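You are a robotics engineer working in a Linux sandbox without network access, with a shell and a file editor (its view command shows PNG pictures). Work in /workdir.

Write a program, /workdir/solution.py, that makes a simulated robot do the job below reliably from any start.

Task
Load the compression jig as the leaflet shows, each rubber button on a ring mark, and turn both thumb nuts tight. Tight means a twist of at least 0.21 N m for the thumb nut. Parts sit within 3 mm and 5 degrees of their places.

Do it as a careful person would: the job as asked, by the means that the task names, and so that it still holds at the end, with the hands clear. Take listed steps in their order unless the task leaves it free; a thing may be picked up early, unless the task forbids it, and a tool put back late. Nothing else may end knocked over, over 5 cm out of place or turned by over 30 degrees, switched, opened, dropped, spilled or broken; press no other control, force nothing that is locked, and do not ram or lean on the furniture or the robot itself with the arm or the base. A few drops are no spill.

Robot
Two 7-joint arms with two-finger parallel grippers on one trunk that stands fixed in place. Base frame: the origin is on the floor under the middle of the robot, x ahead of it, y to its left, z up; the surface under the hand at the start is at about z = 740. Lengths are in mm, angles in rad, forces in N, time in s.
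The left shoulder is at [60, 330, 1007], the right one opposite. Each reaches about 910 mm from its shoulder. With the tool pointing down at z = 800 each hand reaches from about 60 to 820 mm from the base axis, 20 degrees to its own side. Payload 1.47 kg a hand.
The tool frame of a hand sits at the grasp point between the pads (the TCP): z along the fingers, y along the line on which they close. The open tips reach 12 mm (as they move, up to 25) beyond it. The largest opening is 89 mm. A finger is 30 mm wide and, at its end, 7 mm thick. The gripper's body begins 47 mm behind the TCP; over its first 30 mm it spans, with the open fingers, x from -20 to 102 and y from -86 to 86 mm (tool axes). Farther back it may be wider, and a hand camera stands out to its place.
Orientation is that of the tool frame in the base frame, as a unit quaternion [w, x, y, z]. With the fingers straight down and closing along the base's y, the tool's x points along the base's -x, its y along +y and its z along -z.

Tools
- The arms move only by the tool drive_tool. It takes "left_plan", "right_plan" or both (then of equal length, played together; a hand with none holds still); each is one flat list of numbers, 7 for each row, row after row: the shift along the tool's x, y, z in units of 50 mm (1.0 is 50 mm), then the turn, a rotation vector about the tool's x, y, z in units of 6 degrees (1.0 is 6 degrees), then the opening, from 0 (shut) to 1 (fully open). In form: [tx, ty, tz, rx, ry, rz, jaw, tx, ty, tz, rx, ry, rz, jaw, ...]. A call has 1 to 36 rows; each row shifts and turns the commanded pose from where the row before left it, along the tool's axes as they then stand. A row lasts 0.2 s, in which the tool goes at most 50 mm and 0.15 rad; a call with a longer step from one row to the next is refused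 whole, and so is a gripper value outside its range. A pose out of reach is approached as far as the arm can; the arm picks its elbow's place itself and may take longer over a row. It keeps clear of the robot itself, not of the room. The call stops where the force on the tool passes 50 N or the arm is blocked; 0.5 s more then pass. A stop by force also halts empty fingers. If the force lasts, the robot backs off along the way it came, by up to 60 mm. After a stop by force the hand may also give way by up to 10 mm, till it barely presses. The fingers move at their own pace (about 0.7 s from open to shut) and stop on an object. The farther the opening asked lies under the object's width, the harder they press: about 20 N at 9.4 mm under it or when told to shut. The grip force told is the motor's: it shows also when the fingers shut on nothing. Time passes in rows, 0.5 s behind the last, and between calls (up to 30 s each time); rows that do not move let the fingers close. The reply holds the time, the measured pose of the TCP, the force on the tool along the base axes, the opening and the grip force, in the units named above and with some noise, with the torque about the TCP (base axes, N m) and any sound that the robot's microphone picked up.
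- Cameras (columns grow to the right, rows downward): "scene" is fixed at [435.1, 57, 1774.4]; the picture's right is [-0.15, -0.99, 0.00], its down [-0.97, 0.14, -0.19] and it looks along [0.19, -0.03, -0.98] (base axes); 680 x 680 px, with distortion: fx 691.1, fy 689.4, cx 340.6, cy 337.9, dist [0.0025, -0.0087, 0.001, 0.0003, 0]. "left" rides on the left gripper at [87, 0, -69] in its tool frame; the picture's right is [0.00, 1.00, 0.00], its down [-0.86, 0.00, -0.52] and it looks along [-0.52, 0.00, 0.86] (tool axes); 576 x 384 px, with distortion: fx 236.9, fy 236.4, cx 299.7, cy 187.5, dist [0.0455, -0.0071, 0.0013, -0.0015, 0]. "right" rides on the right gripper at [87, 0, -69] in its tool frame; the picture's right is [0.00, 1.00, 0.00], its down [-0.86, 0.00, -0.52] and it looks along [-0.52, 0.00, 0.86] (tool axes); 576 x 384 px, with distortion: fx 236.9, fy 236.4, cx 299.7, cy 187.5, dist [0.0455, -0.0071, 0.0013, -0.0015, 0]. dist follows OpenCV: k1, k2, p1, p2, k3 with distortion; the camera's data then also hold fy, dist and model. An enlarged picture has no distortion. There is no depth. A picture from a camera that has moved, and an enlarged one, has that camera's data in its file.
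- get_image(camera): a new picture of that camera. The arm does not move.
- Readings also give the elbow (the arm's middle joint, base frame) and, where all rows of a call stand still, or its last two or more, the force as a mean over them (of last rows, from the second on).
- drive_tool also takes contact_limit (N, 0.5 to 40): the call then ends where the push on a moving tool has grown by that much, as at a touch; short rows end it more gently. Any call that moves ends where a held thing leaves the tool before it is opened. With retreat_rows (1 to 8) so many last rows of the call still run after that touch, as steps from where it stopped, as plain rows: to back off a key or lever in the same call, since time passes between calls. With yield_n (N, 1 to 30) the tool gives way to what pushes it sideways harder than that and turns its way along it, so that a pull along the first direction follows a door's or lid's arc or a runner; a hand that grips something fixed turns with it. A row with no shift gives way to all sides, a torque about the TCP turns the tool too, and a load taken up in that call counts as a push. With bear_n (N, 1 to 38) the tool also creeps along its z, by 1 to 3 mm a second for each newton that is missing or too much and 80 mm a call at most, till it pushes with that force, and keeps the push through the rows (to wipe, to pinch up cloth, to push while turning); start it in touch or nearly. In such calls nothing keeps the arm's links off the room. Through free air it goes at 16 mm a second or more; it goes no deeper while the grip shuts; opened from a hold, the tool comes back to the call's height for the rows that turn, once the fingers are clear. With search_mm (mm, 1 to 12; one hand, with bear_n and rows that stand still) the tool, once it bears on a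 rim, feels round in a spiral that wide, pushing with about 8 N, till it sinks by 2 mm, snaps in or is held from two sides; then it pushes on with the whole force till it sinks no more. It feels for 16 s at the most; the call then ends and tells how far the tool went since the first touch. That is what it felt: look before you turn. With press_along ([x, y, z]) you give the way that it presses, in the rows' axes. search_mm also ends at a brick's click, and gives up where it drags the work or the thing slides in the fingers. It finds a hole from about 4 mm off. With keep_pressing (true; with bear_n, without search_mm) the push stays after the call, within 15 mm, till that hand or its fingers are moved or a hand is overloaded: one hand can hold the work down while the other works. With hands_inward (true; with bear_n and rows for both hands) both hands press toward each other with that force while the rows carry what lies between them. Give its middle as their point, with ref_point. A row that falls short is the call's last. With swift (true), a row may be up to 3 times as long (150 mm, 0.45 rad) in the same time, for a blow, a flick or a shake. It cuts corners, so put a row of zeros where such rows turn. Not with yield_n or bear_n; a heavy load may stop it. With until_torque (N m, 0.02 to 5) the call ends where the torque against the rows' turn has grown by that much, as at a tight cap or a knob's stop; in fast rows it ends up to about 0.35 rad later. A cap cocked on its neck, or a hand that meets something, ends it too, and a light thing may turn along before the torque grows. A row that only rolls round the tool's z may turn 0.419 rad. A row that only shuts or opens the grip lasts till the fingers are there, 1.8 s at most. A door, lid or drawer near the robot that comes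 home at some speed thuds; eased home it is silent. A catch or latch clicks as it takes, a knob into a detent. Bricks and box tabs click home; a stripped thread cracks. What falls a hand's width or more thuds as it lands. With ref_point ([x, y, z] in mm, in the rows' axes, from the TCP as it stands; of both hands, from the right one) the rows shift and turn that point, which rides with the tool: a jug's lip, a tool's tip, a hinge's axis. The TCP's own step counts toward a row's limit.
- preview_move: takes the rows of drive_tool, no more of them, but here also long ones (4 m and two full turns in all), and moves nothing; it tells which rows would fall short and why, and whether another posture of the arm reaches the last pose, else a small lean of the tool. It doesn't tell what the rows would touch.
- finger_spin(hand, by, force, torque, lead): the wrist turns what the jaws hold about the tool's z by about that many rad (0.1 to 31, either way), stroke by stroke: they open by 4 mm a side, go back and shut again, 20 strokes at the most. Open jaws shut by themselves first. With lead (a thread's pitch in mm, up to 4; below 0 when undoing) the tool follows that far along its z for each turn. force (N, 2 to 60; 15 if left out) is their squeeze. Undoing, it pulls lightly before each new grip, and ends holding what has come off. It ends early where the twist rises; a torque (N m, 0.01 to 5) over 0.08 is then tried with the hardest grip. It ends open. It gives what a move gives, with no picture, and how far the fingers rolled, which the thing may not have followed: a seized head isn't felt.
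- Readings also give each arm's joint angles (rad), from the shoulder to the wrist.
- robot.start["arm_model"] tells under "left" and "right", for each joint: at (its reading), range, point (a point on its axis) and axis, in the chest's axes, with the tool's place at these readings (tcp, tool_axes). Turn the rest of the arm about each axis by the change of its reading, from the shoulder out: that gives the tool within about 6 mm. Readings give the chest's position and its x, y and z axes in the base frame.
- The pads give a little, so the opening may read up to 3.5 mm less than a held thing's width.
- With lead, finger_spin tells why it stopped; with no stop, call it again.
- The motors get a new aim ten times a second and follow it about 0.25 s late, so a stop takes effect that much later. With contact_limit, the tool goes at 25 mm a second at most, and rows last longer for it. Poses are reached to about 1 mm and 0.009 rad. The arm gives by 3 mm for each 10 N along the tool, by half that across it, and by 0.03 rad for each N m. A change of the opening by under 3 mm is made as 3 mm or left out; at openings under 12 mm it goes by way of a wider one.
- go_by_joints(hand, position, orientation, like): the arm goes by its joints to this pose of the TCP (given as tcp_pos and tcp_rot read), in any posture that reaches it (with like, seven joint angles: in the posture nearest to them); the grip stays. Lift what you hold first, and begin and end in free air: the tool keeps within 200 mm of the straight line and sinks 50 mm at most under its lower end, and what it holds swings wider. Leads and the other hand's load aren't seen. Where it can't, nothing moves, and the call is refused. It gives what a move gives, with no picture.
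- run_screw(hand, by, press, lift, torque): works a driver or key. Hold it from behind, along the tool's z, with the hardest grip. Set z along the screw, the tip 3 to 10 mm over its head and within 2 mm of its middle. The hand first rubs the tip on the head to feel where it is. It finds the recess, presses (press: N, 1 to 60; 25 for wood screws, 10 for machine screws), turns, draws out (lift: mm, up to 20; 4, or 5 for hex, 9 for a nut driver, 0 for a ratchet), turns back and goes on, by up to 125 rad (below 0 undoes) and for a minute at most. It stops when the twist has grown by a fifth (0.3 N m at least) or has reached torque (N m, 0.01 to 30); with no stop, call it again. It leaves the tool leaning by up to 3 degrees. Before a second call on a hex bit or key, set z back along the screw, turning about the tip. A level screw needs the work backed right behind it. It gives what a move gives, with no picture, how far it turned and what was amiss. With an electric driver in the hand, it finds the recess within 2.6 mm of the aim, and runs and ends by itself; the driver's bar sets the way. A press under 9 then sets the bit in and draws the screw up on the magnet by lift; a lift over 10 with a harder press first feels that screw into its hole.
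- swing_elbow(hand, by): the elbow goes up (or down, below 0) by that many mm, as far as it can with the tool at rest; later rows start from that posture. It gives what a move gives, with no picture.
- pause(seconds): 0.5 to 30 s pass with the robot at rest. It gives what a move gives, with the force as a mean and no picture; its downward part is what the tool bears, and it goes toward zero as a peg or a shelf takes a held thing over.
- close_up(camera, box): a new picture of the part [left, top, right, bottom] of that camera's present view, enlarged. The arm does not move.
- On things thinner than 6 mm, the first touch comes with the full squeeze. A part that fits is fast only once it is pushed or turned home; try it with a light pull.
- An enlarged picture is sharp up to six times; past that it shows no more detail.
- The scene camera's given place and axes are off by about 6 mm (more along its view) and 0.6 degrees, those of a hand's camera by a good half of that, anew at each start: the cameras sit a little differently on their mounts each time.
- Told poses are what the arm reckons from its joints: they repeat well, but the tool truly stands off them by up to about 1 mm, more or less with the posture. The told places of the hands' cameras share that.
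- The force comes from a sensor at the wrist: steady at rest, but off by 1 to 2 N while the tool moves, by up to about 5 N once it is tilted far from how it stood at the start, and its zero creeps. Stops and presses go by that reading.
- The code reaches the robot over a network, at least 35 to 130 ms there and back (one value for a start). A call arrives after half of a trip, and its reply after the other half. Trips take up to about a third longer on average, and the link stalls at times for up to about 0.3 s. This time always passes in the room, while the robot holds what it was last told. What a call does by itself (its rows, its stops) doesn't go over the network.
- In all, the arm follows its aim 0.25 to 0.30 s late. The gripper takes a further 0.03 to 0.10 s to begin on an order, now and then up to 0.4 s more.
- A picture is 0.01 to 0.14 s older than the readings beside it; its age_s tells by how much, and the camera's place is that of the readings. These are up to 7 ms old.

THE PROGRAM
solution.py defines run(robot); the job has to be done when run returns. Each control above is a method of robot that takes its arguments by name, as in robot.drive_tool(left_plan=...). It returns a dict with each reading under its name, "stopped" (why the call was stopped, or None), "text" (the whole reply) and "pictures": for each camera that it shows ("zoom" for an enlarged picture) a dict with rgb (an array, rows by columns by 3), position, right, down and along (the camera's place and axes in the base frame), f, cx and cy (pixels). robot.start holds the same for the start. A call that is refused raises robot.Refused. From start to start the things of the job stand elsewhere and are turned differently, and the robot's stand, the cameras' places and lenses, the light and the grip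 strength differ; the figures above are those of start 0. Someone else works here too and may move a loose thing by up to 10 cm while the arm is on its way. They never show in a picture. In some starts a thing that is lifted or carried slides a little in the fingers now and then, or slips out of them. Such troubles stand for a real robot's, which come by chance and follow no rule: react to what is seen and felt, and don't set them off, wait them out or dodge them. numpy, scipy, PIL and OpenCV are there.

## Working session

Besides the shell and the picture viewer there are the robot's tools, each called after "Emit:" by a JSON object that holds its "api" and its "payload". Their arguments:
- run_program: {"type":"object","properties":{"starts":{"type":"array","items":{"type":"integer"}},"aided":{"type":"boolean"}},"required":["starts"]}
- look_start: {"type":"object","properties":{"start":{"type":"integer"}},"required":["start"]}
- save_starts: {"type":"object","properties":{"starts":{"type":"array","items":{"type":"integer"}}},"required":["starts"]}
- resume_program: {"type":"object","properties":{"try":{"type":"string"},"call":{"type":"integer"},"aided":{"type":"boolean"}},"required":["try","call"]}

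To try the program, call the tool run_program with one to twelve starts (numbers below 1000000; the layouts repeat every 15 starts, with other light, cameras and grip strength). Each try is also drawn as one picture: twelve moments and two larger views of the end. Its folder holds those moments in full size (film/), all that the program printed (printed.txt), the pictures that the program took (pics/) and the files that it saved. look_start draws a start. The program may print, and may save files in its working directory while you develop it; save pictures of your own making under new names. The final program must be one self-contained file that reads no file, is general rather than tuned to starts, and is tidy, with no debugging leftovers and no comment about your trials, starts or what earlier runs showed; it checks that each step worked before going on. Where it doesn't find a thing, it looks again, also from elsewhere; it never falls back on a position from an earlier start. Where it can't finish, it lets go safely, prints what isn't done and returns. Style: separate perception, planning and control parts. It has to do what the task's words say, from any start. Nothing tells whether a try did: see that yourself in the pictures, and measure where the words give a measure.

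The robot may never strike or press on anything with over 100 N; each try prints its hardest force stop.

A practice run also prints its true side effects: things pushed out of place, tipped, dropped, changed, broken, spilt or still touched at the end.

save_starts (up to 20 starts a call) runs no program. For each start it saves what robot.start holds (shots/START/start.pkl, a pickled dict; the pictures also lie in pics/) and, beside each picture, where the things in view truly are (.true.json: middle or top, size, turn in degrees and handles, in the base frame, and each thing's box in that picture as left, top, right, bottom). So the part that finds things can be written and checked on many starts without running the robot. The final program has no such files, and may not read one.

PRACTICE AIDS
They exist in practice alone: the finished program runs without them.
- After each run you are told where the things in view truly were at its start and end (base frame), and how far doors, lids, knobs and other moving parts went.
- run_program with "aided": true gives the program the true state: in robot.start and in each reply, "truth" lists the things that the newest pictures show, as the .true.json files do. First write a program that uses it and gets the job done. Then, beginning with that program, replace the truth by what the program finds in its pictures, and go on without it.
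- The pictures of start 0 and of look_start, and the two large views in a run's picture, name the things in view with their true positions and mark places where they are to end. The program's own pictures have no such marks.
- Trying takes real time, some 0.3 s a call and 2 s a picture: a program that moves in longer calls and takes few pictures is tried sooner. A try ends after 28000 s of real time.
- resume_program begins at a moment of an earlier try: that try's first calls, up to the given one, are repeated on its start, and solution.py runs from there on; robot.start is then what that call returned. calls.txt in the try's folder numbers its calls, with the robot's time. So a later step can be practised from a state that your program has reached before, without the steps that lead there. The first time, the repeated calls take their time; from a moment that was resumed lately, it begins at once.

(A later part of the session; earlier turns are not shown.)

```bash
cd /workdir; cat src/c_fit.py
```

```text
@dataclass(frozen=True)
class Circle:
    """A circle on a part's top: a drawn "line", the "rim" of a face or a "bore" in it."""
    along: float
    radius: float
    look: str


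MARK_CIRCLES = tuple(Circle(mark, MARK_RADIUS, "line") for mark in MARKS)
HOLE_CIRCLES = tuple(Circle(stud, PLATE_BORE, "bore") for stud in STUDS)
PLATE_CIRCLES = MARK_CIRCLES + HOLE_CIRCLES


def face_circles(kind):
    shape = SHAPES[kind]
    rim = (Circle(0.0, shape.face, "rim"),)
    return rim + (Circle(0.0, shape.bore, "bore"),) if shape.bore else rim


def arc(centre, radius, first=0.0, last=360.0, count=72):
    return np.asarray(centre, float) + radius * np.array([unit(a) for a in np.linspace(first, last, count)])


def summit(before, top, after):
    """Where a peak lies between three samples of it, from the middle one."""
    return 0.5 * (before - after) / min(before - 2 * top + after, -1e-9)


def match_outline(view, middle, curves, reach, step, field_of=edge_field):
    """Slide curves (point lists round the level middle) to where the picture's edges follow them.

    Returns the middle's best place and the score there.
    """
    flat = [np.array([view.lift(point, middle[2]) for point in curve]) - middle for curve in curves]
    size = max(abs(curve[:, :2]).max() for curve in flat) + 4 * step
    half = int(np.ceil(size / step))
    kernel = np.zeros((2 * half + 1,) * 2, complex)
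    for curve in flat:
        tangents = np.gradient(curve[:, 0] + 1j * curve[:, 1])
        cells = np.round(curve[:, :2] / step).astype(int) + half
        np.add.at(kernel, tuple(cells.T), -(tangents / abs(tangents)) ** 2 / sum(map(len, flat)))
    grid = Grid(middle, (half + int(reach / step)) * step, step)
    edges = field_of(view.sample(grid.points(middle[2])))
    score = sum(cv2.matchTemplate(part(edges).astype(np.float32), part(kernel).astype(np.float32), cv2.TM_CCORR)
                for part in (np.real, np.imag))
    score = ndimage.gaussian_filter(score, 0.8)
    cell = np.unravel_index(score.argmax(), score.shape)
    around = np.pad(score, 1, mode="edge")[cell[0]:cell[0] + 3, cell[1]:cell[1] + 3]
    between = [summit(*around[:, 1]), summit(*around[1])]
    return grid.point(np.add(cell, between) + half, middle[2]), float(score[cell])


def trace_circle(view, pose, circle, span, count=60):
    """Lines of sight (camera axes) to a circle's points, and the share of it that is in sight."""
    pixel = view.pixel_size(pose.along(circle.along))
    step = pixel / 2
    offsets = np.arange(-span - 3 * pixel, span + 3 * pixel, step)
    offsets = offsets[::-1] if circle.look == "bore" else offsets
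    spokes = arc(np.zeros(3), 1.0, 0, 360, 3 * count + 1)[:-1]
    points = pose.to_world([circle.along, 0, 0] + spokes[:, None] * (circle.radius + offsets)[:, None])
    profile = tone(view.sample(points)).reshape(count, 3, -1, 3).mean(1)
    if circle.look == "line":
        width = max(0.3, 0.8 * pixel) / step
        grey = profile.mean(-1) - profile.mean(-1)[:, len(offsets) // 2, None]
        response = ndimage.gaussian_filter1d(grey, width, axis=1, order=2, truncate=3) * width ** 2
    else:
        response = np.linalg.norm(ndimage.gaussian_filter1d(profile, 2.0, axis=1, order=1, truncate=3), axis=-1)
    inside = abs(offsets) <= span
    seen = np.isfinite(response[:, inside]).all(1)
    if not seen.any():
        return np.zeros((0, 3)), 0.0
    noise = np.percentile(abs(response[seen][:, inside]), 20)
    rays = []
    for spoke in np.flatnonzero(seen):
        line = np.nan_to_num(response[spoke])
        least = max(0.025, 0.9 * line[inside].max()) if circle.look == "line" else \
            max(0.003, min(3.0 * noise, 0.9 * line[inside].max()), 0.15 * line[inside].max())
        tops = np.flatnonzero(inside[1:-1] & (line[1:-1] > least) & (line[1:-1] >= line[:-2]) & (line[1:-1] > line[2:]))
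        if len(tops):
            part = summit(*line[tops[0]:tops[0] + 3])
            row = points[3 * spoke + 1, tops[0] + 1:tops[0] + 3]
            rays.append(view.camera.to_local(row[0] + part * (row[1] - row[0])))
    return np.reshape(rays, (-1, 3)), float(seen.mean())


def circle_misses(camera, pose, circle, rays):
    """How far outside the circle each line of sight meets its plane."""
    eye = pose.to_local(camera.p)
    rays = rays @ camera.R.T @ pose.R
    hits = eye - rays * (eye[2] / rays[:, 2:])
    return np.hypot(hits[:, 0] - circle.along, hits[:, 1]) - circle.radius


def fit_circles(view, guess, circles, freedom, spans=(1.5, 0.7)):
    """Refine a pose by its circles; freedom is the spread along its x, y, z and of the turns about them.

    Returns the pose and the share of the circles' length that agrees with it.
    """
    spread = np.concatenate([freedom[:3], np.radians(freedom[3:])])
    scale = max(0.08, 0.3 * view.pixel_size(guess.p))

    def posed(x):
        change = x * spread
        return guess @ Pose(change[:3], turn(change[3:]))

    def misses(x):
        return np.concatenate([circle_misses(view.camera, posed(x), circle, rays) for circle, rays in traced])

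    def cost(x):
        scaled = misses(x) / scale
        return np.concatenate([0.5 * np.sign(scaled) * np.sqrt(np.log1p(scaled ** 2)), x])

    x = np.zeros(6)
    for span in spans:
        traced = [(circle, trace_circle(view, posed(x), circle, max(span, 5 * scale))[0]) for circle in circles]
        if sum(len(rays) for _, rays in traced) < 12:
            return guess, 0.0
        x = least_squares(cost, x, diff_step=1e-4, max_nfev=40).x
    return posed(x), float((abs(misses(x)) < 2.5 * scale).sum() / (60 * len(circles)))


def locate_marks(view, guess, reach, turns=(0.0,), freedom=(3, 3, 3, 0, 0, 3), circles=MARK_CIRCLES):
    """The pose of the base's or a plate's top from its ring marks, or else its holes, sought round a guess."""
    step = max(0.35, 0.8 * view.pixel_size(guess.p))
    lines = [circle for circle in circles if circle.look == "line"]
    tries = []
    for angle in turns:
        pose = guess.turned(angle)
        curves = [pose.to_world(arc([circle.along, 0, 0], circle.radius, count=120)) for circle in lines or circles]
        middle, score = match_outline(view, pose.p, curves, reach, step, line_field if lines else edge_field)
        tries.append((score, Pose(middle, pose.R)))
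    best = max(tries, key=lambda entry: entry[0])[1]
    return fit_circles(view, best, circles, np.array(freedom, float), (2.2, 1.2, 0.7))


def locate_plate(view, guess):
    """A loose plate, or None. It may lie higher or lower than guessed, slant, or have its blank side up."""
    ways = ((guess.p[2] - TABLE, 0), (22, 0), (8, 0), (15, 5), (15, -5), (30, 0), (26, 4), (26, -4), (20, 9), (20, -9))
    for circles, least in ((PLATE_CIRCLES, 0.45), (HOLE_CIRCLES, 0.65)):
        tries = []
        for height, pitch in ways:
            level = Pose.level(at_height(guess.p, TABLE + height), guess.yaw)
            pose = level @ Pose(np.zeros(3), turn([0, np.radians(pitch), 0]))
            tries.append(locate_marks(view, pose, 18, (-4, -2, 0, 2, 4), (3, 3, 2, 1, 2, 3), circles))
            if tries[-1][1] > least + 0.15:
                break
        pose, share = max(tries, key=lambda entry: entry[1])
        if share > least:
            return Thing("plate", pose, share, blank=circles is HOLE_CIRCLES)
    return None


def find_standing_plate(view, grid, covered):
    """A plate that stands on its long edge, in one of the patches where the bench is newly covered; or None."""
    length, width, thickness = PLATE_SIZE
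    labels, count = ndimage.label(ndimage.binary_opening(covered, iterations=3))
    for label in range(1, count + 1):
        cell, sides, angle = cv2.minAreaRect(np.argwhere(labels == label).astype(np.float32))
        if not 0.6 * length < max(sides) * grid.step < 1.4 * length:
            continue
        tries = []
        for yaw in angle + 90 * (sides[1] > sides[0]) + np.arange(-12.0, 13.0):
            top = Pose.level(view.lift(grid.point(cell, TABLE + width / 2), TABLE + width), yaw)
            edges = [top.to_world([(x, y / 2, 0) for x in np.arange(-length / 2, length / 2)])
                     for y in (-thickness, thickness)]
            tries.append((*match_outline(view, top.p, edges, 40, 1.0), top.R))
        middle, score, axes = max(tries, key=lambda entry: entry[1])
        if score > 0.65:
            on_edge = Pose(middle - UP * width / 2, axes @ turn([np.pi / 2, 0, 0]))
            return Thing("plate", on_edge.shifted(on_edge.R[:, 2] * thickness / 2), score)
    return None


def locate_stud(view, guess, shank, reach=2.5):
    """The middle of a stud's end, by its chamfer and by the sides of this length of its shank."""
    away = bearing(guess - view.camera.p)
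    curves = [arc(guess, STUD_RADIUS - 1.04), arc(guess - UP, STUD_RADIUS - 0.04)]
    curves += [guess + STUD_RADIUS * unit(away + side) - UP * np.linspace(1, shank, 24)[:, None] for side in (-90, 90)]
    step = max(0.08, view.pixel_size(guess))
    return match_outline(view, guess, curves, reach, step, lambda rgb: edge_field(rgb, 1.0, 0.012))


def jig_outline(jig, level):
    """The base's edges, the ends of its top plate and the ends of its studs."""
    def edge(start, end):
        return jig.to_world(np.linspace(start, end, int(np.linalg.norm(np.subtract(end, start)) / 0.7)))

    x, y = BASE_SIZE[0] / 2 - 0.8, BASE_SIZE[1] / 2 - 0.3
    curves = [edge((-x, side * y, 0), (x, side * y, 0)) for side in (-1, 1)]
    x, y = (PLATE_SIZE[0] / 2, PLATE_SIZE[1] / 2) if level else (x, y)
    z = level * LAYER_HEIGHT
    curves += [edge((side * x, -y, z), (side * x, y, z)) for side in (-1, 1)]
    return curves + [arc(jig.along(stud, STUD_LENGTH - 0.5), STUD_RADIUS - 0.2, count=45) for stud in STUDS]


def locate_jig(view, guess, level, reach=12.0, swing=5.0):
    """The base's pose, seen from above, and how clearly its outline shows. Stud ends or marks make it exact."""
    step = 1.5 * max(0.4, view.pixel_size(guess.p))
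    tries = []
    for angle in np.arange(-swing, swing + 0.1):
        pose = guess.turned(angle)
        middle, score = match_outline(view, pose.p, jig_outline(pose, level), reach, step)
        tries.append((Pose(middle, pose.R), score))
    jig, score = max(tries, key=lambda entry: entry[1])
    (right, right_score), (left, left_score) = (locate_stud(view, jig.along(stud, STUD_LENGTH), 10, 5) for stud in STUDS)
    if min(right_score, left_score) > 0.3 and abs(apart(right, left) - 2 * STUDS[1]) < 3.0:
        return Pose.level(at_height((right + left) / 2, jig.p[2]), bearing(left - right)), score
    top, share = locate_marks(view, jig.shifted(UP * level * LAYER_HEIGHT), 9, (-2, 0, 2))
    return (Pose(at_height(top.p, jig.p[2]), top.R) if share > 0.6 else jig), score


def locate_round_part(view, kind, guess, reach, freedom):
    """The pose of a round part's top face, sought round a guess, and how clearly its outline shows."""
    shape = SHAPES[kind]
    away = bearing(guess.p - view.camera.p)
    curves = [guess.to_world(arc(np.zeros(3), circle.radius)) for circle in face_circles(kind)]
    if not shape.bore:
        curves.append(arc(guess.p - guess.R[:, 2] * shape.height, shape.radius, away + 100, away + 260, 32))
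    middle, score = match_outline(view, guess.p, curves, reach, max(0.25, 0.8 * view.pixel_size(guess.p)))
    return fit_circles(view, Pose(middle, guess.R), face_circles(kind), np.array(freedom, float))[0], score


def locate_upright(view, guess, white):
    """A round part that stands flat near a guess, or None, and the other parts round it."""
    others = [other for other in find_round_parts(view, Grid(guess.p, 75), guess.floor, white)
              if apart(other.p, guess.p) > 20]
    for found in find_kind(view, Grid(guess.p, 42, 0.6), guess.kind, guess.floor, white, 0.75):
        pose, score = locate_round_part(view, guess.kind, found.pose, 3, (2, 2, 0, 0, 0, 0))
        if apart(pose.p, guess.p) < 15 and score > 0.55:
            return Thing(guess.kind, pose, score), others
    return None, others


def rims_of(kind):
    return [arc(-UP * depth, radius, count=int(5 * radius)) for radius, *ends in drums_of(kind) for depth in ends]


def outline_of(thing, eye):
    """The edges of a round part that show from the eye, however it lies."""
    shape, drums, eye = SHAPES[thing.kind], drums_of(thing.kind), thing.pose.to_local(eye)
    curves = rims_of(thing.kind)
    curves += [arc(-UP * depth, shape.bore, count=30) for depth in (0.0, shape.height) if shape.bore]
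    for radius, upper, lower in drums:
        spread = np.degrees(np.arccos(min(radius / np.hypot(*eye[:2]), 1.0)))
        curves += [radius * unit(bearing(eye) + side * spread) - UP * np.arange(upper, lower, 1.2)[:, None]
                   for side in (-1, 1)]
    shown = []
    for curve in curves:
        sights = curve[:, None] + (eye - curve)[:, None] / np.linalg.norm(eye) * np.arange(1.0, 30.0)[:, None]
        across, depth = np.hypot(sights[..., 0], sights[..., 1]), -sights[..., 2]
        hidden = np.any([(across > shape.bore + 0.1) & (across < radius - 0.1) & (depth > upper) & (depth < lower)
                         for radius, upper, lower in drums], axis=(0, 2))
        runs = np.split(np.arange(len(curve)), np.flatnonzero(np.diff(hidden)) + 1)
        shown += [thing.pose.to_world(curve[run]) for run in runs if len(run) > 3 and not hidden[run[0]]]
    return shown


def silhouette_of(thing, view):
    """A round part's outer contour, anticlockwise, as the view shows it at the height of the part's middle."""
    rims = thing.pose.to_world(np.concatenate(rims_of(thing.kind)))
    rims = np.array([view.lift(point, thing.middle[2]) for point in rims])
    corners = cv2.convexHull(rims[:, :2].astype(np.float32), returnPoints=False)[:, 0]
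    hull = rims[[*corners, corners[0]]]
    lengths = np.cumsum(np.linalg.norm(np.diff(hull, axis=0, prepend=hull[:1]), axis=1))
    return np.column_stack([np.interp(np.arange(0.0, lengths[-1], 0.6), lengths, axis) for axis in hull.T])


def resting(kind, ground, tilt, yaw):
    """A round part that rests on a point of the ground, with its top tilted toward the yaw."""
    axes = turn(UP * np.radians(yaw)) @ turn([0.0, np.radians(tilt), 0.0])
    top = at_height(axes[:, 2] * height_of(kind) / 2, -(np.concatenate(rims_of(kind)) @ axes[2]).min())
    return Thing(kind, Pose(ground + top, axes))


def locate_resting(view, guess, reach):
    """How a round part lies that may have tumbled: on either face, leaning or on its edge."""
    def attempt(tilt, yaw):
        part = resting(guess.kind, at_height(guess.p, guess.floor), tilt, yaw)
        curves = [silhouette_of(part, view)] if guess.kind == "spacer" and tilt else outline_of(part, view.camera.p)
        top, score = match_outline(view, part.p, curves, reach, 0.45, lambda rgb: edge_field(rgb, 0.9, 0.03))
        length = sum(np.linalg.norm(np.diff(view.project(curve), axis=0), axis=1).sum() for curve in curves)
        return (score - 0.25) * length, tilt, yaw, Thing(guess.kind, Pose(top, part.pose.R), score)

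    two_faced = guess.kind == "nut"
    tries = [attempt(tilt, 0) for tilt in (0, 180)[:1 + two_faced]]
    for tilt in (35, 52, 70, 90):
        coarse = [attempt(tilt, yaw) for yaw in range(0, 360 if two_faced or tilt != 90 else 180, 12)]
        yaw = max(coarse, key=lambda entry: entry[0])[2]
        tries += [attempt(tilt, yaw + change) for change in (-6, -3, 0, 3, 6)]
    return max(tries, key=lambda entry: entry[0])[3]


def stands_out(view, part, white):
    """Whether a fitted outline is filled with the part's colour and is sharp on all four sides."""
    contour = silhouette_of(part, view)
    normals = np.cross(np.gradient(contour, axis=0), UP)
    normals /= np.linalg.norm(normals, axis=1)[:, None]
    across = tone(view.sample(contour[:, None] + normals[:, None] * np.linspace(-2.0, 2.0, 11)[:, None]))
    across = ndimage.uniform_filter1d(np.nan_to_num(across), 5, axis=0, mode="wrap")
    steps = abs(across[:, 3:] - across[:, :-3]).max((1, 2))
    sides = np.round([(bearing(normal) - bearing(part.pose.R[:, 2])) / 90 for normal in normals]) % 4
    inside = part.middle + (contour - part.middle)[:, None] * np.linspace(0.6, 0.85, 4)[:, None]
    masks = colour_masks(view.sample(inside), white)
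    own = masks[part.kind] | masks["black"] if part.kind == "spacer" else masks[part.kind]
    return part.score > 0.45 and own.mean() > 0.72 and min(steps[sides == side].mean() for side in range(4)) > 0.18


def confirm_hint(view, hint, white):
    """A hint, moved to the part's true place, if the view does show a part there; else None."""
    part = locate_resting(view, hint, 12)
    return replace(part.upright(hint.floor), score=0.0) if stands_out(view, part, white) else None


def locate_tumbled(view, guess, white, known):
    """A part that lies anyhow, by way of the patches of its colour near the guess; None if it does not show."""
    hints = find_hints(view, Grid(guess.p, 70, 0.7), guess.floor, white, known)
    starts = sorted((hint for hint in hints if hint.among([guess], 40.0)), key=lambda hint: apart(hint.p, guess.p))
    if guess.kind == "spacer":          # its colour is also that of shadows and of the jig
        starts.insert(0, guess)
    parts = [locate_resting(view, start, 14) for start in starts[:3]]
    return max((part for part in parts if stands_out(view, part, white)), key=lambda part: part.score, default=None)


def locate_held_part(view, load, ahead):
    """The same for a round part in the jaws. It may have slid down there, which looks like a shift ahead."""
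    pose, score = locate_round_part(view, load.kind, load.pose, 8, (4, 4, 0, 0, 0, 0))
    ray = pose.p - view.camera.p
    sunk = ((pose.p - load.p) @ ahead) * ray[2] / (ray @ ahead)
    top = view.lift(pose.p, load.p[2] - (min(sunk, SLIDE) if sunk > 1.5 else 0.0))
    return Pose(top - 0.5 * ((top - load.p) @ ahead) * ahead, pose.R), score


def spacer_score(view, top):
    """How clearly a spacer shows that sits on a stud with its top's middle here."""
    shape = SHAPES["spacer"]
    return match_outline(view, top, [arc(top, shape.radius - 0.2)], 3.0, 0.8 * view.pixel_size(top))[1]


def nut_shows(view, foot, white):
    """Whether a nut sits on the stud that comes out of the top plate here."""
    found = find_kind(view, Grid(foot, 40, 0.7), "nut", foot[2] + 4, white, 0.75)
    return any(apart(nut.p, foot) < 10 for nut in found)


def pad_edges(opening):
    """Two straight edges of each finger's pad in the tool's frame: one across its tip and one up its back."""
    tip, gap = tip_length(opening) - 1.75, opening / 2 - 0.5
    return [np.array([(x, side * gap, z) for x, z in ends]) for side in (-1, 1)
            for ends in (((5, tip), (-11, tip)), ((-13.65, tip - 6), (-13.65, tip - 34)))]


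def trace_pad(view, edge, span):
    """Lines of sight (camera axes) to where the dark finger ends, along one edge of its pad."""
    points = np.linspace(*edge, 14)[:, None] - np.arange(-span, span, 0.15)[:, None] * [0, np.sign(edge[0, 1]), 0]
    rises = np.nan_to_num(ndimage.gaussian_filter1d(view.sample(points).mean(-1), 2.5, axis=1, order=1))
    tops = rises[:, 1:-1].argmax(1) + 1
    return view.camera.to_local([row[top] + summit(*rise[top - 1:top + 2]) * (row[1] - row[0])
                                 for row, rise, top in zip(points, rises, tops)])


def edge_misses(camera, edge, rays):
    """How far each line of sight passes from a straight edge."""
    normals = np.cross(rays @ camera.R.T, edge[1] - edge[0])
    return normals @ (edge[0] - camera.p) / np.linalg.norm(normals, axis=1)


def calibrate_mount(sightings, opening):
    """The error of a hand camera's mount, from views of its own fingers and of the base's marks.

    Each sighting is (view, the tool's pose, the base's pose).
    Returns the error, the base's pose and the misfit.
    """
    marks = [(view, circle, trace_circle(view, base, circle, 1.0)[0])
             for view, _, base in sightings for circle in MARK_CIRCLES]
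    first, tool, start = sightings[0]
    fingers = copy(first).stand_at(tool.inverse() @ first.told)
    fingers.rgb = np.max([view.rgb for view, _, _ in sightings], axis=0)    # only the fingers stay dark in all
    spread = np.array([5, 5, 6, 0.007, 0.007, 0.007, 50, 50, 0.7, 20])

    def unpack(x):
        x = x * spread
        return x[:6], Pose.level(at_height(start.p, TABLE + BASE_SIZE[2]) + x[6:9], start.yaw + x[9])

    def misses(x):
        mount, base = unpack(x)
        lens = Pose(mount[:3], turn(mount[3:]))
        return (np.concatenate([circle_misses(view.told @ lens, base, circle, rays) for view, circle, rays in marks]),
                np.concatenate([edge_misses(fingers.told @ lens, edge, rays) for edge, rays in pads]))

    def cost(x):
        of_marks, of_pads = misses(x)
        softened = np.sign(of_pads) * np.sqrt(2 * np.hypot(1, of_pads / 0.15) - 2)
        return np.concatenate([0.25 * of_marks, 0.7 * softened, x])

    x = np.zeros(10)
    for span in (16.0, 5.0, 2.0):
        fingers.mount = unpack(x)[0]
        pads = [(edge, trace_pad(fingers.stand_at(fingers.told), edge, span)) for edge in pad_edges(opening)]
        x = least_squares(cost, x).x
    return (*unpack(x), max(float(np.median(abs(miss))) for miss in misses(x)))
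```

```bash
cd /workdir; sed -n 1,330p src/d_plan.py
```

```text
# ---------------------------------------------------------------------------
# Planning
# ---------------------------------------------------------------------------

SHOULDERS = {"left": np.array([60.0, 330.0, 1007.0]), "right": np.array([60.0, -330.0, 1007.0])}
ARM_SPAN = 649.0                        # shoulder to wrist, stretched
WRIST_BACK, WRIST_ASIDE = 247.0, 76.0   # the wrist's place, seen from the TCP
WIDE_OPEN = 89.0
FINGER_WIDTH = 30.0
CAMERA_AT = np.array([87.0, 0.0, -69.0])
CAMERA_SLANT = 31.2                     # of its view against the fingers
WRIST_TURN = 120.0                      # either way from straight outward
CROSS_REACH = 520.0                     # sideways from the shoulder
LEANS = tuple(np.arange(0.0, 33.0, 4.0))
FLIP_LEANS = (64.0, -19.0)               # between these, the hand and its camera stay clear of the bench
PLUCK_OPENING = 42.0                    # takes a round part whichever way it lies
OFF_CENTRE = 20.0                       # leaves room on a plate for the other hand
MEETING = np.array([580.0, 0.0, 950.0])  # where a plate passes from hand to hand
PLATE_DRAWS = (0.0, 6.0, 12.0, 18.0)
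JAW_PLAY = 5.0                          # between an open finger and the part
LEAST_MARGIN, NUT_MARGIN = 5.0, 8.0     # of the arm's reach
LEAST_ROOM, FAIR_ROOM, AMPLE_ROOM = 1.5, 4.0, 8.0


@dataclass(frozen=True, eq=False)
class Stance:
    """A tool pose with the jaws level: the camera's side faces the heading, and the fingers lean that way."""
    p: np.ndarray
    heading: float
    lean: float

    @property
    def pose(self):
        ahead, lean = unit(self.heading), np.radians(self.lean)
        x = ahead * np.cos(lean) + UP * np.sin(lean)
        z = ahead * np.sin(lean) - UP * np.cos(lean)
        return Pose(self.p, np.column_stack([x, unit(self.heading - 90), z]))

    def shifted(self, shift):
        return replace(self, p=self.p + shift)

    def toward(self, other, share):
        return Stance(*(a + share * (b - a) for a, b in
                        ((self.p, other.p), (self.heading, other.heading), (self.lean, other.lean))))


def outward(side, point):
    """The bearing of a point from a shoulder."""
    return bearing(point - SHOULDERS[side])


def reach_margin(side, stance):
    """How far the arm is from being stretched."""
    axis = stance.pose.R[:, 2]
    line = stance.p - WRIST_BACK * axis - SHOULDERS[side]
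    along = line @ axis
    return ARM_SPAN - float(np.hypot(np.linalg.norm(line - along * axis) - WRIST_ASIDE, along))


def can_reach(side, stances, margin=LEAST_MARGIN):
    return all(reach_margin(side, stance) > margin and abs(stance.p[1] - SHOULDERS[side][1]) < CROSS_REACH
               and abs(stance.heading - outward(side, stance.p)) < WRIST_TURN for stance in stances)


def within_reach(side, stance, margin=5.0):
    """The stance, drawn toward the shoulder as far as the arm needs."""
    while reach_margin(side, stance) < margin and apart(stance.p, SHOULDERS[side]) > 300:
        stance = stance.shifted(-2.0 * unit(outward(side, stance.p)))
    return stance


def hand_boxes(opening):
    """The hand as boxes (low corner, high corner) in the tool's frame."""
    tip, gap = tip_length(opening), opening / 2
    finger = [((-15, gap, tip - 44), (15, gap + 7, tip)),
              ((-10, gap, tip - 44), (10, gap + 14, tip - 7)),
              ((-15, gap, -36), (15, gap + 30, tip - 40)),
              ((-15, gap, -80), (15, gap + 52, -30))]
    mirrored = [((x0, -y1, z0), (x1, -y0, z1)) for (x0, y0, z0), (x1, y1, z1) in finger]
    body = [((-22, -50, -80), (22, 50, -47)), ((-38, -52, -200), (38, 52, -80)),
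            ((-58, -18, -124), (-30, 18, -80)), ((30, -16, -130), (112, 16, -65))]
    return np.array(finger + mirrored + body, float)


def finger_solids(tool, opening, margin):
    """Corners of the fingers and their links, as they stand before the hand's camera."""
    tip, gap = tip_length(opening), opening / 2 - margin
    wide = 15.0 + margin
    outlines = [[(gap, tip + margin), (gap + 7 + 2 * margin, tip + margin), (gap, tip - 44), (gap + 9, tip - 44)],
                [(gap + 5, tip - 7), (gap + 15 + 2 * margin, tip - 7), (gap, -45), (gap + 19 + 2 * margin, tip - 42)],
                [(gap, tip - 42), (gap + 19 + 2 * margin, tip - 40), (gap + 56, -45), (gap - 2, -45)]]
    return [tool.to_world([(x, sign * y, z) for x in (-half, half) for y, z in outline])
            for outline, half in zip(outlines, (wide, wide - 4, wide)) for sign in (-1, 1)]


def held_boxes(held):
    """A held thing as boxes in the tool's frame."""
    half = width_of(held.kind) / 2
    cuts = np.linspace(-0.5, 0.5, 5) * PLATE_SIZE[0] if held.kind == "plate" else (-half, half)
    pieces = [held.pose.to_world([(x, y, z) for x in ends for y in (-half, half) for z in (0, -height_of(held.kind))])
              for ends in zip(cuts, cuts[1:])]
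    return np.array([(corners.min(0), corners.max(0)) for corners in pieces])


def column(point, radius, low, high):
    """Points on an upright cylinder."""
    levels = np.linspace(high, low, int((high - low) / 6) + 2)
    return np.concatenate([arc(at_height(point, z), radius, count=int(radius) + 5) for z in levels])


def surroundings(thing, radius=36.0):
    """Points round a small part, to frame an enlarged picture of it."""
    return column(thing.p, radius, thing.floor, thing.floor + 30)


def slab(pose, size):
    """Points on the top and the sides of a box whose top's middle has this pose."""
    x, y = (np.linspace(-side / 2, side / 2, int(side / 7) + 2) for side in size[:2])
    top = np.array([(a, b, 0.0) for a in x for b in y])
    rim = top[(abs(top[:, 0]) == x[-1]) | (abs(top[:, 1]) == y[-1])]
    return pose.to_world(np.concatenate([top] + [rim - UP * z for z in np.arange(7.0, size[2], 7.0)]))


def outside_slab(pose, size, points):
    """Level distance of points from a box's outline; zero inside."""
    return np.linalg.norm(np.maximum(abs(pose.to_local(points)[..., :2]) - np.array(size[:2]) / 2, 0), axis=-1)


def outside_thing(thing, points):
    if thing.kind == "plate":
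        return outside_slab(thing.pose, PLATE_SIZE, points)
    return np.linalg.norm((points - thing.p)[..., :2], axis=-1) - SHAPES[thing.kind].radius


def thing_points(thing):
    if thing.kind == "plate":
        return slab(thing.pose, (*PLATE_SIZE[:2], min(thing.p[2] - TABLE, 22.0)))
    top = thing.p[2] if thing.score else thing.floor + width_of(thing.kind)
    return column(thing.p, SHAPES[thing.kind].radius, thing.floor + 4, top)


def clearance(stance, boxes, points):
    """The least distance from the points to boxes in the tool's frame; below zero inside them."""
    local = stance.pose.to_local(points).astype(np.float32)
    low, high = boxes.astype(np.float32).transpose(1, 0, 2)
    local = local[((local > low.min(0) - 20) & (local < high.max(0) + 20)).all(1), None]
    if not len(local):
        return 20.0
    beyond = np.maximum(low - local, local - high)
    squares = (np.maximum(beyond, 0) ** 2).sum(-1).min()
    return float(min(np.sqrt(squares), 20.0) if squares > 0 else beyond.max(-1).min())


def near(points, place, radius):
    return points[np.hypot(*(points[:, :2] - place[:2]).T) < radius]


@dataclass(frozen=True)
class Slot:
    """A part's place in the jig; level counts the plates under it."""
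    kind: str
    level: int
    along: float = 0.0

    @property
    def side(self):
        return "left" if self.along > 0 else "right"


def spacer_slots(level):
    return [Slot("spacer", level, stud) for stud in STUDS]


def button_slots(level):
    return [Slot(LAYERS[level], level, mark) for mark in MARKS]


NUT_SLOTS = {"left": Slot("nut", len(LAYERS), STUDS[1]), "right": Slot("nut", len(LAYERS), STUDS[0])}


class Bench:
    """What is known of the bench: the jig, what is in it, and what lies about."""

    def __init__(self):
        self.jig = None                 # the base's top; its x axis runs from the right stud to the left
        self.filled = set()
        self.gaps = {}                  # between a nut and the top plate, by its slot
        self.loose = []
        self.hints = []                 # of parts on the jig's top layer
        self.survey = None
        self.foreign = np.zeros((0, 3))
        self.ground = False             # the survey's cells where the bench is bare, but for round parts
        self.mishaps = []               # (place, heading) of grips that failed
        self.doubted = {}               # things that were not borne out, with what was there instead, if anything

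    @property
    def level(self):
        return sum(slot.kind == "plate" for slot in self.filled)

    def deck(self, level):
        return self.jig.shifted(UP * level * LAYER_HEIGHT)

    def seat(self, slot):
        """A part as it sits in its slot."""
        height = LAYER_HEIGHT if slot.kind == "plate" else height_of(slot.kind) + self.gaps.get(slot, 0.0)
        return Thing(slot.kind, Pose(self.deck(slot.level).along(slot.along, height), self.jig.R))

    def stud_end(self, along):
        return self.jig.along(along, STUD_LENGTH)

    def on_jig(self, thing):
        return outside_slab(self.jig, BASE_SIZE, thing.p) < 5

    def lying(self, kind):
        return [thing for thing in self.loose if thing.kind == kind]

    def strays(self):
        """The loose parts that lie on top of the jig."""
        return [thing for thing in self.loose if self.on_jig(thing) and thing.floor > TABLE + 5]

    def wanting(self, kind):
        """How many parts of a kind are not in the jig yet."""
        return KIT[kind] - sum(slot.kind == kind for slot in self.filled)

    def points(self, without=None):
        """Points on all that a hand has to keep clear of."""
        parts = [self.foreign] + [thing_points(thing) for thing in self.loose if thing is not without]
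        if self.jig is not None:
            parts.append(slab(self.jig, BASE_SIZE))
            parts += [column(end, STUD_RADIUS, self.jig.p[2], end[2]) for end in map(self.stud_end, STUDS)]
            parts += [thing_points(self.seat(slot)) for slot in self.filled]
        return np.concatenate(parts)

    def amended(self, thing):
        """A thing as closer looks have shown it, or None."""
        for seen, instead in self.doubted.items():
            thing = instead if thing and thing.among([seen], 6.0) else thing
        return thing

    def lacks(self, kind):
        return len(self.lying(kind)) < self.wanting(kind)

    def adopt(self, survey):
        """Take the loose parts from a survey, the clearest first."""
        self.survey = survey
        seen = [thing for thing in survey.things if not self.on_jig(thing)]
        things = [thing for thing in self.strays() if thing.score]
        things += sorted(filter(None, map(self.amended, seen)), key=lambda thing: -thing.score)
        things += [hint for hint in filter(None, map(self.amended, self.hints)) if not hint.among(things, 20.0)]
        self.loose = [thing for kind in KIT
                      for thing in [thing for thing in things if thing.kind == kind][:self.wanting(kind)]]

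    def beside(self, things, distance):
        """The survey's cells that lie within a distance of any of the things."""
        ground = self.survey.grid.points(TABLE)
        return np.any([outside_thing(thing, ground) < distance for thing in things], axis=0)

    def newly_covered(self):
        """The survey's cells where the bench was bare at first and something unknown covers it now."""
        off_jig = outside_slab(self.jig, BASE_SIZE, self.survey.grid.points(TABLE)) > 12
        return self.ground & ~self.survey.bare & ~self.beside(self.loose, 14.0) & off_jig

    def take_stock(self):
        """On the untouched bench, what the survey shows beside the kit is foreign, and is taken to be tall."""
        survey = self.survey
        surplus = [thing for thing in survey.things if thing.kind in SHAPES and thing not in self.loose]
        self.doubted.update(dict.fromkeys(surplus))
        ground = survey.grid.points(TABLE)
        unknown = np.maximum.accumulate(survey.bare, axis=0) & ~survey.bare
        unknown &= outside_slab(self.jig, BASE_SIZE, ground) > 22
        for thing in self.loose:
            unknown &= outside_thing(thing, ground) > (40 if thing.kind == "plate" else 14)
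        depth = ndimage.distance_transform_edt(ndimage.binary_opening(unknown, iterations=8)) * survey.grid.step
        ground[..., 2] += np.minimum(1.7 * depth + 10, 140)
        self.foreign = ground[::7, ::7][depth[::7, ::7] > 4]
        self.ground = survey.bare | self.beside([thing for thing in self.loose if thing.kind in SHAPES], 22.0)


def grasp_stance(thing, heading, lean, draw=0.0):
    """Where the tool holds a part, with its finger tips just clear of what the part stands on.

    With draw, the tool stands so much nearer to the robot, and the closing jaws draw the part there.
    """
    axes = Stance(np.zeros(3), heading, lean).pose.R
    if thing.kind == "plate" and thing.floor > TABLE + RACK_HEIGHT - 4:
        aside, depth = 0.0, PLATE_SIZE[2] + 1.0
    else:
        aside = min(7.0, 0.35 * lean)
        spare = 4.0 if thing.kind == "nut" else 1.6
        room = thing.p[2] - TABLE if thing.kind == "plate" else height_of(thing.kind)
        depth = room - spare - (FINGER_WIDTH / 2 - aside) * np.sin(np.radians(lean))
    tip = thing.p - UP * depth + aside * axes[:, 0] - draw * np.sign(axes[0, 1]) * axes[:, 1]
    tip -= OFF_CENTRE * thing.blank * unit(heading)
    return Stance(tip - tip_length(width_of(thing.kind)) * axes[:, 2], heading, lean)


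def gripped(thing, stance):
    """A thing in the tool's frame, once the jaws have centred and squared it."""
    normal = thing.pose.R[:, 2]
    pitch = np.arctan2(normal @ unit(stance.heading), normal[2])
    held = stance.pose.inverse() @ Pose.level(thing.p, stance.heading)
    return replace(thing, pose=Pose(held.p * [1, 0, 1], held.R @ turn([0.0, pitch, 0.0])))


def carrying(held, top, heading):
    """The stance in which a held thing is level, with its top's middle at top."""
    normal = held.pose.R[:, 2]
    stance = Stance(np.zeros(3), heading, float(np.degrees(np.arctan2(normal[0], -normal[2]))))
    return stance.shifted(top - (stance.pose @ held.pose).p)


def camera_stance(side, target, heading, lean, distance, slant=CAMERA_SLANT - 8.0):
    """A stance from which the hand's camera sees the target, clear of the fingers."""
    axes = Stance(np.zeros(3), heading, lean).pose.R
    sight = np.array([-np.sin(np.radians(slant)), 0.0, np.cos(np.radians(slant))])
    return within_reach(side, Stance(target - axes @ (CAMERA_AT + distance * sight), heading, lean), 10.0)


def parking(side, eye, area):
    """A place of rest beside the robot where the arm hides as little of the area as can be from the eye."""
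    sights = area.points(TABLE)[::20, ::20].reshape(-1, 3) - eye
    sights /= np.linalg.norm(sights, axis=1)[:, None]
    sign = np.sign(SHOULDERS[side][1])

    def hidden(place):
        hand = np.linspace(place + UP * 40, place + UP * 265, 8) - eye
        return (np.linalg.norm(np.cross(sights[:, None], hand), axis=-1).min(1) < 70).sum() // 20

    place = min((np.array([x, sign * y, 930.0]) for x, y in ((330, 430), (280, 520), (220, 560))), key=hidden)
    return Stance(place, outward(side, place) - sign * 80, 0.0)
```

```bash
cd /workdir; sed -n 331,640p src/d_plan.py
```

```text
def route(side, start, goal, boxes, points):
    """Stances from start to goal, as low as the things under way allow."""
    count = int(max(apart(start.p, goal.p) / 14, abs(goal.heading - start.heading) / 4,
                    abs(goal.lean - start.lean) / 4)) + 2
    way = [start.toward(goal, share) for share in np.linspace(0, 1, count)]

    def raised(stance, z):
        return within_reach(side, replace(stance, p=at_height(stance.p, z)))

    heights = np.full(count, max(min(start.p[2], goal.p[2]), TABLE + 55))
    for k, stance in enumerate(way):
        while heights[k] < TABLE + 260 and clearance(raised(stance, heights[k]), boxes, points) < 14:
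            heights[k] += 8
    heights = ndimage.maximum_filter1d(heights, 5, mode="nearest")
    heights[0], heights[-1] = max(heights[0], start.p[2]), max(heights[-1], goal.p[2])
    heights = (heights - 14.0 * abs(np.arange(count)[:, None] - np.arange(count))).max(1)
    heights = np.minimum(np.maximum.accumulate(heights), np.maximum.accumulate(heights[::-1])[::-1])
    return [raised(stance, z) for stance, z in zip(way, heights)] + [goal]


@dataclass(frozen=True)
class Grip:
    heading: float
    draw: float
    room: float                         # between the hand and other things
    merit: float


@dataclass(frozen=True, eq=False)
class Move:
    """One hand takes a thing and puts it at a goal; the lean stays, so the thing stays level."""
    side: str
    lean: float
    thing: Thing
    goal: Thing
    take: Grip
    put: Grip

    @property
    def room(self):
        return min(self.take.room, self.put.room)

    @property
    def merit(self):
        return 2 * min(self.take.merit, self.put.merit) + self.take.merit + self.put.merit - 0.004 * self.lean ** 2


def open_for(kind, draw=0.0):
    return min(width_of(kind) + 2 * (JAW_PLAY + draw), WIDE_OPEN)


def best_grip(side, lean, draw, thing, points, rise, mishaps):
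    """The best heading for a hand that comes down on a thing from rise above it; None if it can't reach."""
    boxes = hand_boxes(open_for(thing.kind, draw))
    ahead = outward(side, thing.p)
    if abs(thing.p[1] - SHOULDERS[side][1]) > CROSS_REACH:
        return None
    best = None
    for heading in thing.pose.yaw + np.arange(-360, 361, 180 if thing.kind == "plate" else 10):
        if abs(heading - ahead) > WRIST_TURN:
            continue
        stance = grasp_stance(thing, heading, lean, draw)
        sweep = [stance.shifted(UP * z) for z in np.linspace(0, rise, int(rise / 28) + 2)]
        margin = min(reach_margin(side, sweep[0]), reach_margin(side, sweep[-1]))
        if margin < (1.0 if thing.kind == "nut" and thing.floor > TABLE + 40 else LEAST_MARGIN):
            continue
        failed = sum(apart(place, thing.p) < 12 and abs(heading - tried) < 25 for place, tried in mishaps)
        merit = 0.06 * min(margin, 22) - 0.008 * abs(heading - ahead) - 3.0 * failed - 0.08 * draw
        if best is None or merit + AMPLE_ROOM > best.merit:
            room = min(clearance(stance, boxes, points) for stance in sweep)
            if best is None or merit + min(room, AMPLE_ROOM) > best.merit:
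                best = Grip(float(heading), draw, room, merit + min(room, AMPLE_ROOM))
    return best


def plan_move(bench, thing, goals, sides=tuple(SHOULDERS), leans=LEANS):
    """The best way to bring a thing to one of the goals, or None."""
    points = bench.points(without=thing)

    def gripper_of(target):
        around = near(points[points[:, 2] > target.floor + 1], target.p, 170)
        over_jig = outside_slab(bench.jig, BASE_SIZE, target.p) == 0
        rise = bench.stud_end(0)[2] + 6 - target.floor if over_jig else 26.0
        return lambda side, lean, draw=0.0: best_grip(side, lean, draw, target, around, rise, bench.mishaps)

    taker, putters = gripper_of(thing), [gripper_of(goal) for goal in goals]
    moves = []
    for side in sides:
        for lean in leans:
            takes = (taker(side, lean, draw) for draw in (PLATE_DRAWS if thing.kind == "plate" else (0.0,)))
            take = next(filter(None, takes), None)
            puts = [putter(side, lean) for putter in putters] if take else []
            moves += [Move(side, lean, thing, goal, take, put) for goal, put in zip(goals, puts) if put]
    return max(moves, key=lambda move: move.merit, default=None)


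def plan_filling(bench, slot):
    """A move that brings a part straight to a slot, or None."""
    seat = bench.seat(slot)
    parts = bench.lying(slot.kind)
    if slot.kind in LAYERS:             # the slots that are hardest to reach come first, so they get the choice
        parts.sort(key=lambda thing: (thing.floor < TABLE + 5, -apart(thing.p, SHOULDERS["right"])))
    else:
        parts.sort(key=lambda thing: apart(thing.p, seat.p))
    moves = []
    for thing in parts:
        if slot.kind == "nut":
            move = plan_move(bench, thing, [seat], [slot.side], [0.0])
        else:
            move = plan_move(bench, thing, [seat])
        if move and move.room > FAIR_ROOM:
            return move
        moves += [move] if move and move.room > LEAST_ROOM else []
    return max(moves, key=lambda move: move.room, default=None)


def free_spots(bench, thing, side, lane=(), count=2):
    """Open places near a thing where it can stand, out of the jig's lane and in a hand's upright reach."""
    survey = bench.survey
    ground = survey.grid.points(TABLE)
    bare = survey.bare | bench.beside([other for other in bench.loose + [thing] if other.kind in SHAPES], 10.0)
    open_ground = ndimage.distance_transform_edt(np.pad(bare, 1))[1:-1, 1:-1] * survey.grid.step
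    spots, room = ground[::8, ::8].reshape(-1, 3), open_ground[::8, ::8].ravel() - 4
    for other in bench.loose:
        room = np.minimum(room, outside_thing(other, spots)) if other is not thing else room
    for pose in (bench.jig, *lane):
        room = np.minimum(room, outside_slab(pose, BASE_SIZE, spots) - 8)
    span = np.linalg.norm((spots - SHOULDERS[side])[:, :2], axis=1)
    way = np.linalg.norm((spots - thing.p)[:, :2], axis=1)
    fit = (room > 26) & (span < 690) & (span > 430) & (way > 25)
    chosen = []
    for spot in spots[fit][np.argsort(0.06 * way[fit] - np.minimum(room[fit], 44))]:
        if len(chosen) < count and all(apart(spot, other.p) > 50 for other in chosen):
            chosen.append(Thing(thing.kind, Pose(spot + UP * height_of(thing.kind))))
    return chosen


def plan_aside(bench, things, lane=(), side=None):
    """A move that sets one of the things down on open ground, or None."""
    moves = []
    for thing in things:
        user = side or ("left" if thing.kind == "nut" or thing.p[1] > 0 else "right")
        move = plan_move(bench, thing, free_spots(bench, thing, user, lane))
        if move and move.room > FAIR_ROOM:
            return move
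        moves += [move] if move and move.room > LEAST_ROOM else []
    return max(moves, key=lambda move: move.room, default=None)


def plan_easing(bench, slot):
    """A move that sets a part for the slot in a handier place, or else takes its neighbour away; or None."""
    parts = bench.lying(slot.kind)
    others = [thing for thing in bench.loose if thing.kind not in (slot.kind, "plate")]

    def distance(thing):
        return min(outside_thing(part, thing.p) for part in parts)

    neighbours = sorted((thing for thing in others if distance(thing) < 45), key=distance)
    side = "right" if slot.kind in LAYERS else slot.side
    return slot.kind != "plate" and plan_aside(bench, parts, side=side) or plan_aside(bench, neighbours)


def pad_stance(point, heading, lean, across, back):
    """The stance that has a point on the pads, so far toward the camera's side and so far back from their tips."""
    axes = Stance(point, heading, lean).pose.R
    return Stance(point - axes @ [across, 0.0, tip_length(width_of("nut")) - back], heading, lean)


def top_of(part):
    """The height of the highest point of a round part, however it lies, or of a plate on its edge."""
    if part.kind == "plate":
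        return TABLE + PLATE_SIZE[1]
    return part.pose.to_world(np.concatenate(rims_of(part.kind)))[:, 2].max()


def plan_topple(bench, thing, part):
    """A hand and its stroke, with shut jaws, to tip a part from its edge onto open ground; a nut toward its collar."""
    middle, survey = at_height(part.middle, top_of(part) - 7), bench.survey
    points, boxes = near(bench.points(without=thing), middle, 220), hand_boxes(0.0)
    strokes = []
    for about in (0, 180):
        way = bearing(-part.pose.R[:, 2]) + about
        ground = survey.grid.read(survey.bare, middle + np.arange(35.0, 60.0)[:, None] * unit(way))
        if ground.mean() < 0.6 or len(near(points, middle + 20 * unit(way), 19)):
            continue
        for side, aside, lean in product(SHOULDERS, (-90, 90), (0.0, 8.0, 16.0, 24.0)):
            swing = wrap(way + aside - outward(side, middle))
            start, end = (pad_stance(middle + distance * unit(way), outward(side, middle) + swing, lean, -0.4 * lean, 0)
                          for distance in (-25.0, 8.0))
            stroke = [start.shifted(UP * 30), start, start.toward(end, 0.5), end, end.shifted(UP * 30)]
            if can_reach(side, stroke) and min(clearance(stance, boxes, points) for stance in stroke) > LEAST_ROOM:
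                strokes.append((100 * (part.kind == "nut" and not about) - 5 * lean - 0.5 * abs(swing), side, stroke))
    return max(strokes, key=lambda entry: entry[0], default=(None,) * 3)[1:]


def plan_pluck(bench, thing, part):
    """A hand, its stance to take a part however it lies (if need be off its middle), and one to put it in the open."""
    points, boxes = bench.points(without=thing), hand_boxes(PLUCK_OPENING)

    def stances(side, place, floor, lean, across, height):
        around = near(points[points[:, 2] > floor + 1], place, 170)
        point = at_height(place, floor + height + (FINGER_WIDTH / 2 + across) * np.sin(np.radians(lean)))
        for swing in range(-110, 111, 10):
            stance = pad_stance(point, outward(side, place) + swing, lean, across, 0)
            sweep = [stance.shifted(UP * z) for z in (0, 30, 60)]
            if can_reach(side, sweep):
                yield min(clearance(stance, boxes, around) for stance in sweep) - 0.004 * abs(swing), stance

    takes, top, axis = [], top_of(part), part.pose.R[:, 2]
    for side, lean, across, height in product(SHOULDERS, (0, 12, 24), (-10, -5, 0, 5, 10), (1.6, 10, 18)):
        hold = top - thing.floor - height - (FINGER_WIDTH / 2 + across) * np.sin(np.radians(lean))
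        for room, stance in stances(side, part.middle, thing.floor, lean, across, height) if hold > 3 else ():
            askew = abs(axis @ stance.pose.R[:, 1])
            merit = min(room, 4) + 0.3 * min(hold, 14) - 0.12 * abs(across) - 0.03 * lean - askew * (9 - 8 * askew)
            takes += [(merit, side, stance, across)] * (room > 0.5)
    for _, side, take, across in sorted(takes, key=lambda entry: -entry[0])[:3]:
        puts = [entry for spot in free_spots(bench, thing, side)
                for entry in stances(side, spot.p, TABLE, take.lean, across, 1.6) if entry[0] > LEAST_ROOM]
        if puts:
            return side, take, max(puts, key=lambda entry: entry[0])[1]
    return None, None, None


def quarter_turns(nut, heading):
    """Two sweeps, each from a grip to a release, that together turn over a nut that lies collar up."""
    first, last = FLIP_LEANS
    heights = (KNURL / 2, SHAPES["nut"].radius, height_of("nut") - KNURL / 2)   # of the knurl's middle
    sweeps = []
    for start, end in zip(heights, heights[1:]):
        across = (start - 1.5 - 4.4 * np.cos(np.radians(first))) / np.sin(np.radians(first)) - FINGER_WIDTH / 2
        steps = [(start, first)] + [(27.0, lean) for lean in np.linspace(first, last, 8)] + [(end, last)]
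        sweeps.append([pad_stance(at_height(nut.p, nut.floor + z), heading, lean, across, 4.4) for z, lean in steps])
    return sweeps


def plan_flip(bench, nut, side):
    """An open place where a hand has the room to turn over a nut, and the heading for it."""
    boxes, points, flips = hand_boxes(open_for("nut")), bench.points(), []
    for rank, spot in enumerate(free_spots(bench, nut, side, count=8)):
        for aside in range(-60, 61, 20):
            sweep = quarter_turns(spot, outward(side, spot.p) + aside)[0]
            if can_reach(side, sweep, 20.0):
                room = min(clearance(stance, boxes, points) for stance in sweep)
                flips += [(min(room, 15) - 0.5 * rank - 0.02 * abs(aside), spot, sweep[0].heading)] * (room > 3)
    return max(flips, key=lambda entry: entry[0], default=(None,) * 3)[1:]


def plan_handover(side, held, lean):
    """Where a hand offers a blank plate on end, where the other takes it by the marked side, and how it then holds it.

    The plate will be level again once the taker is back at this lean.
    """
    level = carrying(held, MEETING, -90.0 if side == "left" else 90.0)
    offer = replace(level, lean=90 + (level.lean + lean) / 2)
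    plate = Thing("plate", Pose.level(MEETING))
    taken = gripped(plate, grasp_stance(plate, 0.0, lean).shifted(OFF_CENTRE * unit(0)))
    marked = offer.pose @ held.pose @ Pose(-UP * PLATE_SIZE[2], np.diag([1.0, -1.0, -1.0]))
    return offer, Stance((marked @ taken.pose.inverse()).p, -offer.heading, offer.lean), taken


def drawn_back(stance):
    """The way out of a handover: straight back, then farther away and upright."""
    back = stance.shifted(-50 * stance.pose.R[:, 2])
    return [back, back.shifted(-60 * unit(stance.heading)), replace(back, lean=0.0).shifted(-150 * unit(stance.heading))]


def nut_margin(jig):
    """How well each hand reaches upright over its stud with a nut."""
    rise = STUD_LENGTH + height_of("nut") + 16
    return min(reach_margin(side, Stance(jig.along(slot.along, rise), 0.0, 0.0)) for side, slot in NUT_SLOTS.items())


def plan_drag(bench):
    """The shortest shift of the jig that brings both studs into upright reach."""
    plates = np.concatenate([thing_points(plate) for plate in bench.lying("plate")] + [bench.foreign])
    for distance in np.arange(0.0, 200.0):
        shifts = [distance * unit(way) for way in range(150, 211, 3)]
        shifts = [shift for shift in shifts if nut_margin(bench.jig.shifted(shift)) >= NUT_MARGIN]
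        if shifts:
            return max(shifts, key=lambda shift: nut_margin(bench.jig.shifted(shift))
                       + min(outside_slab(bench.jig.shifted(shift), BASE_SIZE, plates).min(initial=12), 12))
    return np.zeros(3)


def lane_of(jig, shift):
    return [jig.shifted(share * shift) for share in np.linspace(0, 1, 5)]


def in_lane(bench, lane):
    return [thing for thing in bench.loose if thing.kind != "plate"
            and min(outside_slab(pose, BASE_SIZE, thing.p) for pose in lane[1:]) < SHAPES[thing.kind].radius + 9]


def stud_stance(bench, side):
    """Where a hand holds its stud, low down, to draw the jig along."""
    heading = outward(side, bench.jig.p) + (-10.0 if side == "left" else 10.0)
    axes = Stance(np.zeros(3), heading, 22.0).pose.R
    tip = bench.jig.along(NUT_SLOTS[side].along, max(38.0, bench.level * LAYER_HEIGHT + 17)) + 4 * axes[:, 0]
    return Stance(tip - tip_length(2 * STUD_RADIUS) * axes[:, 2], heading, 22.0)
```

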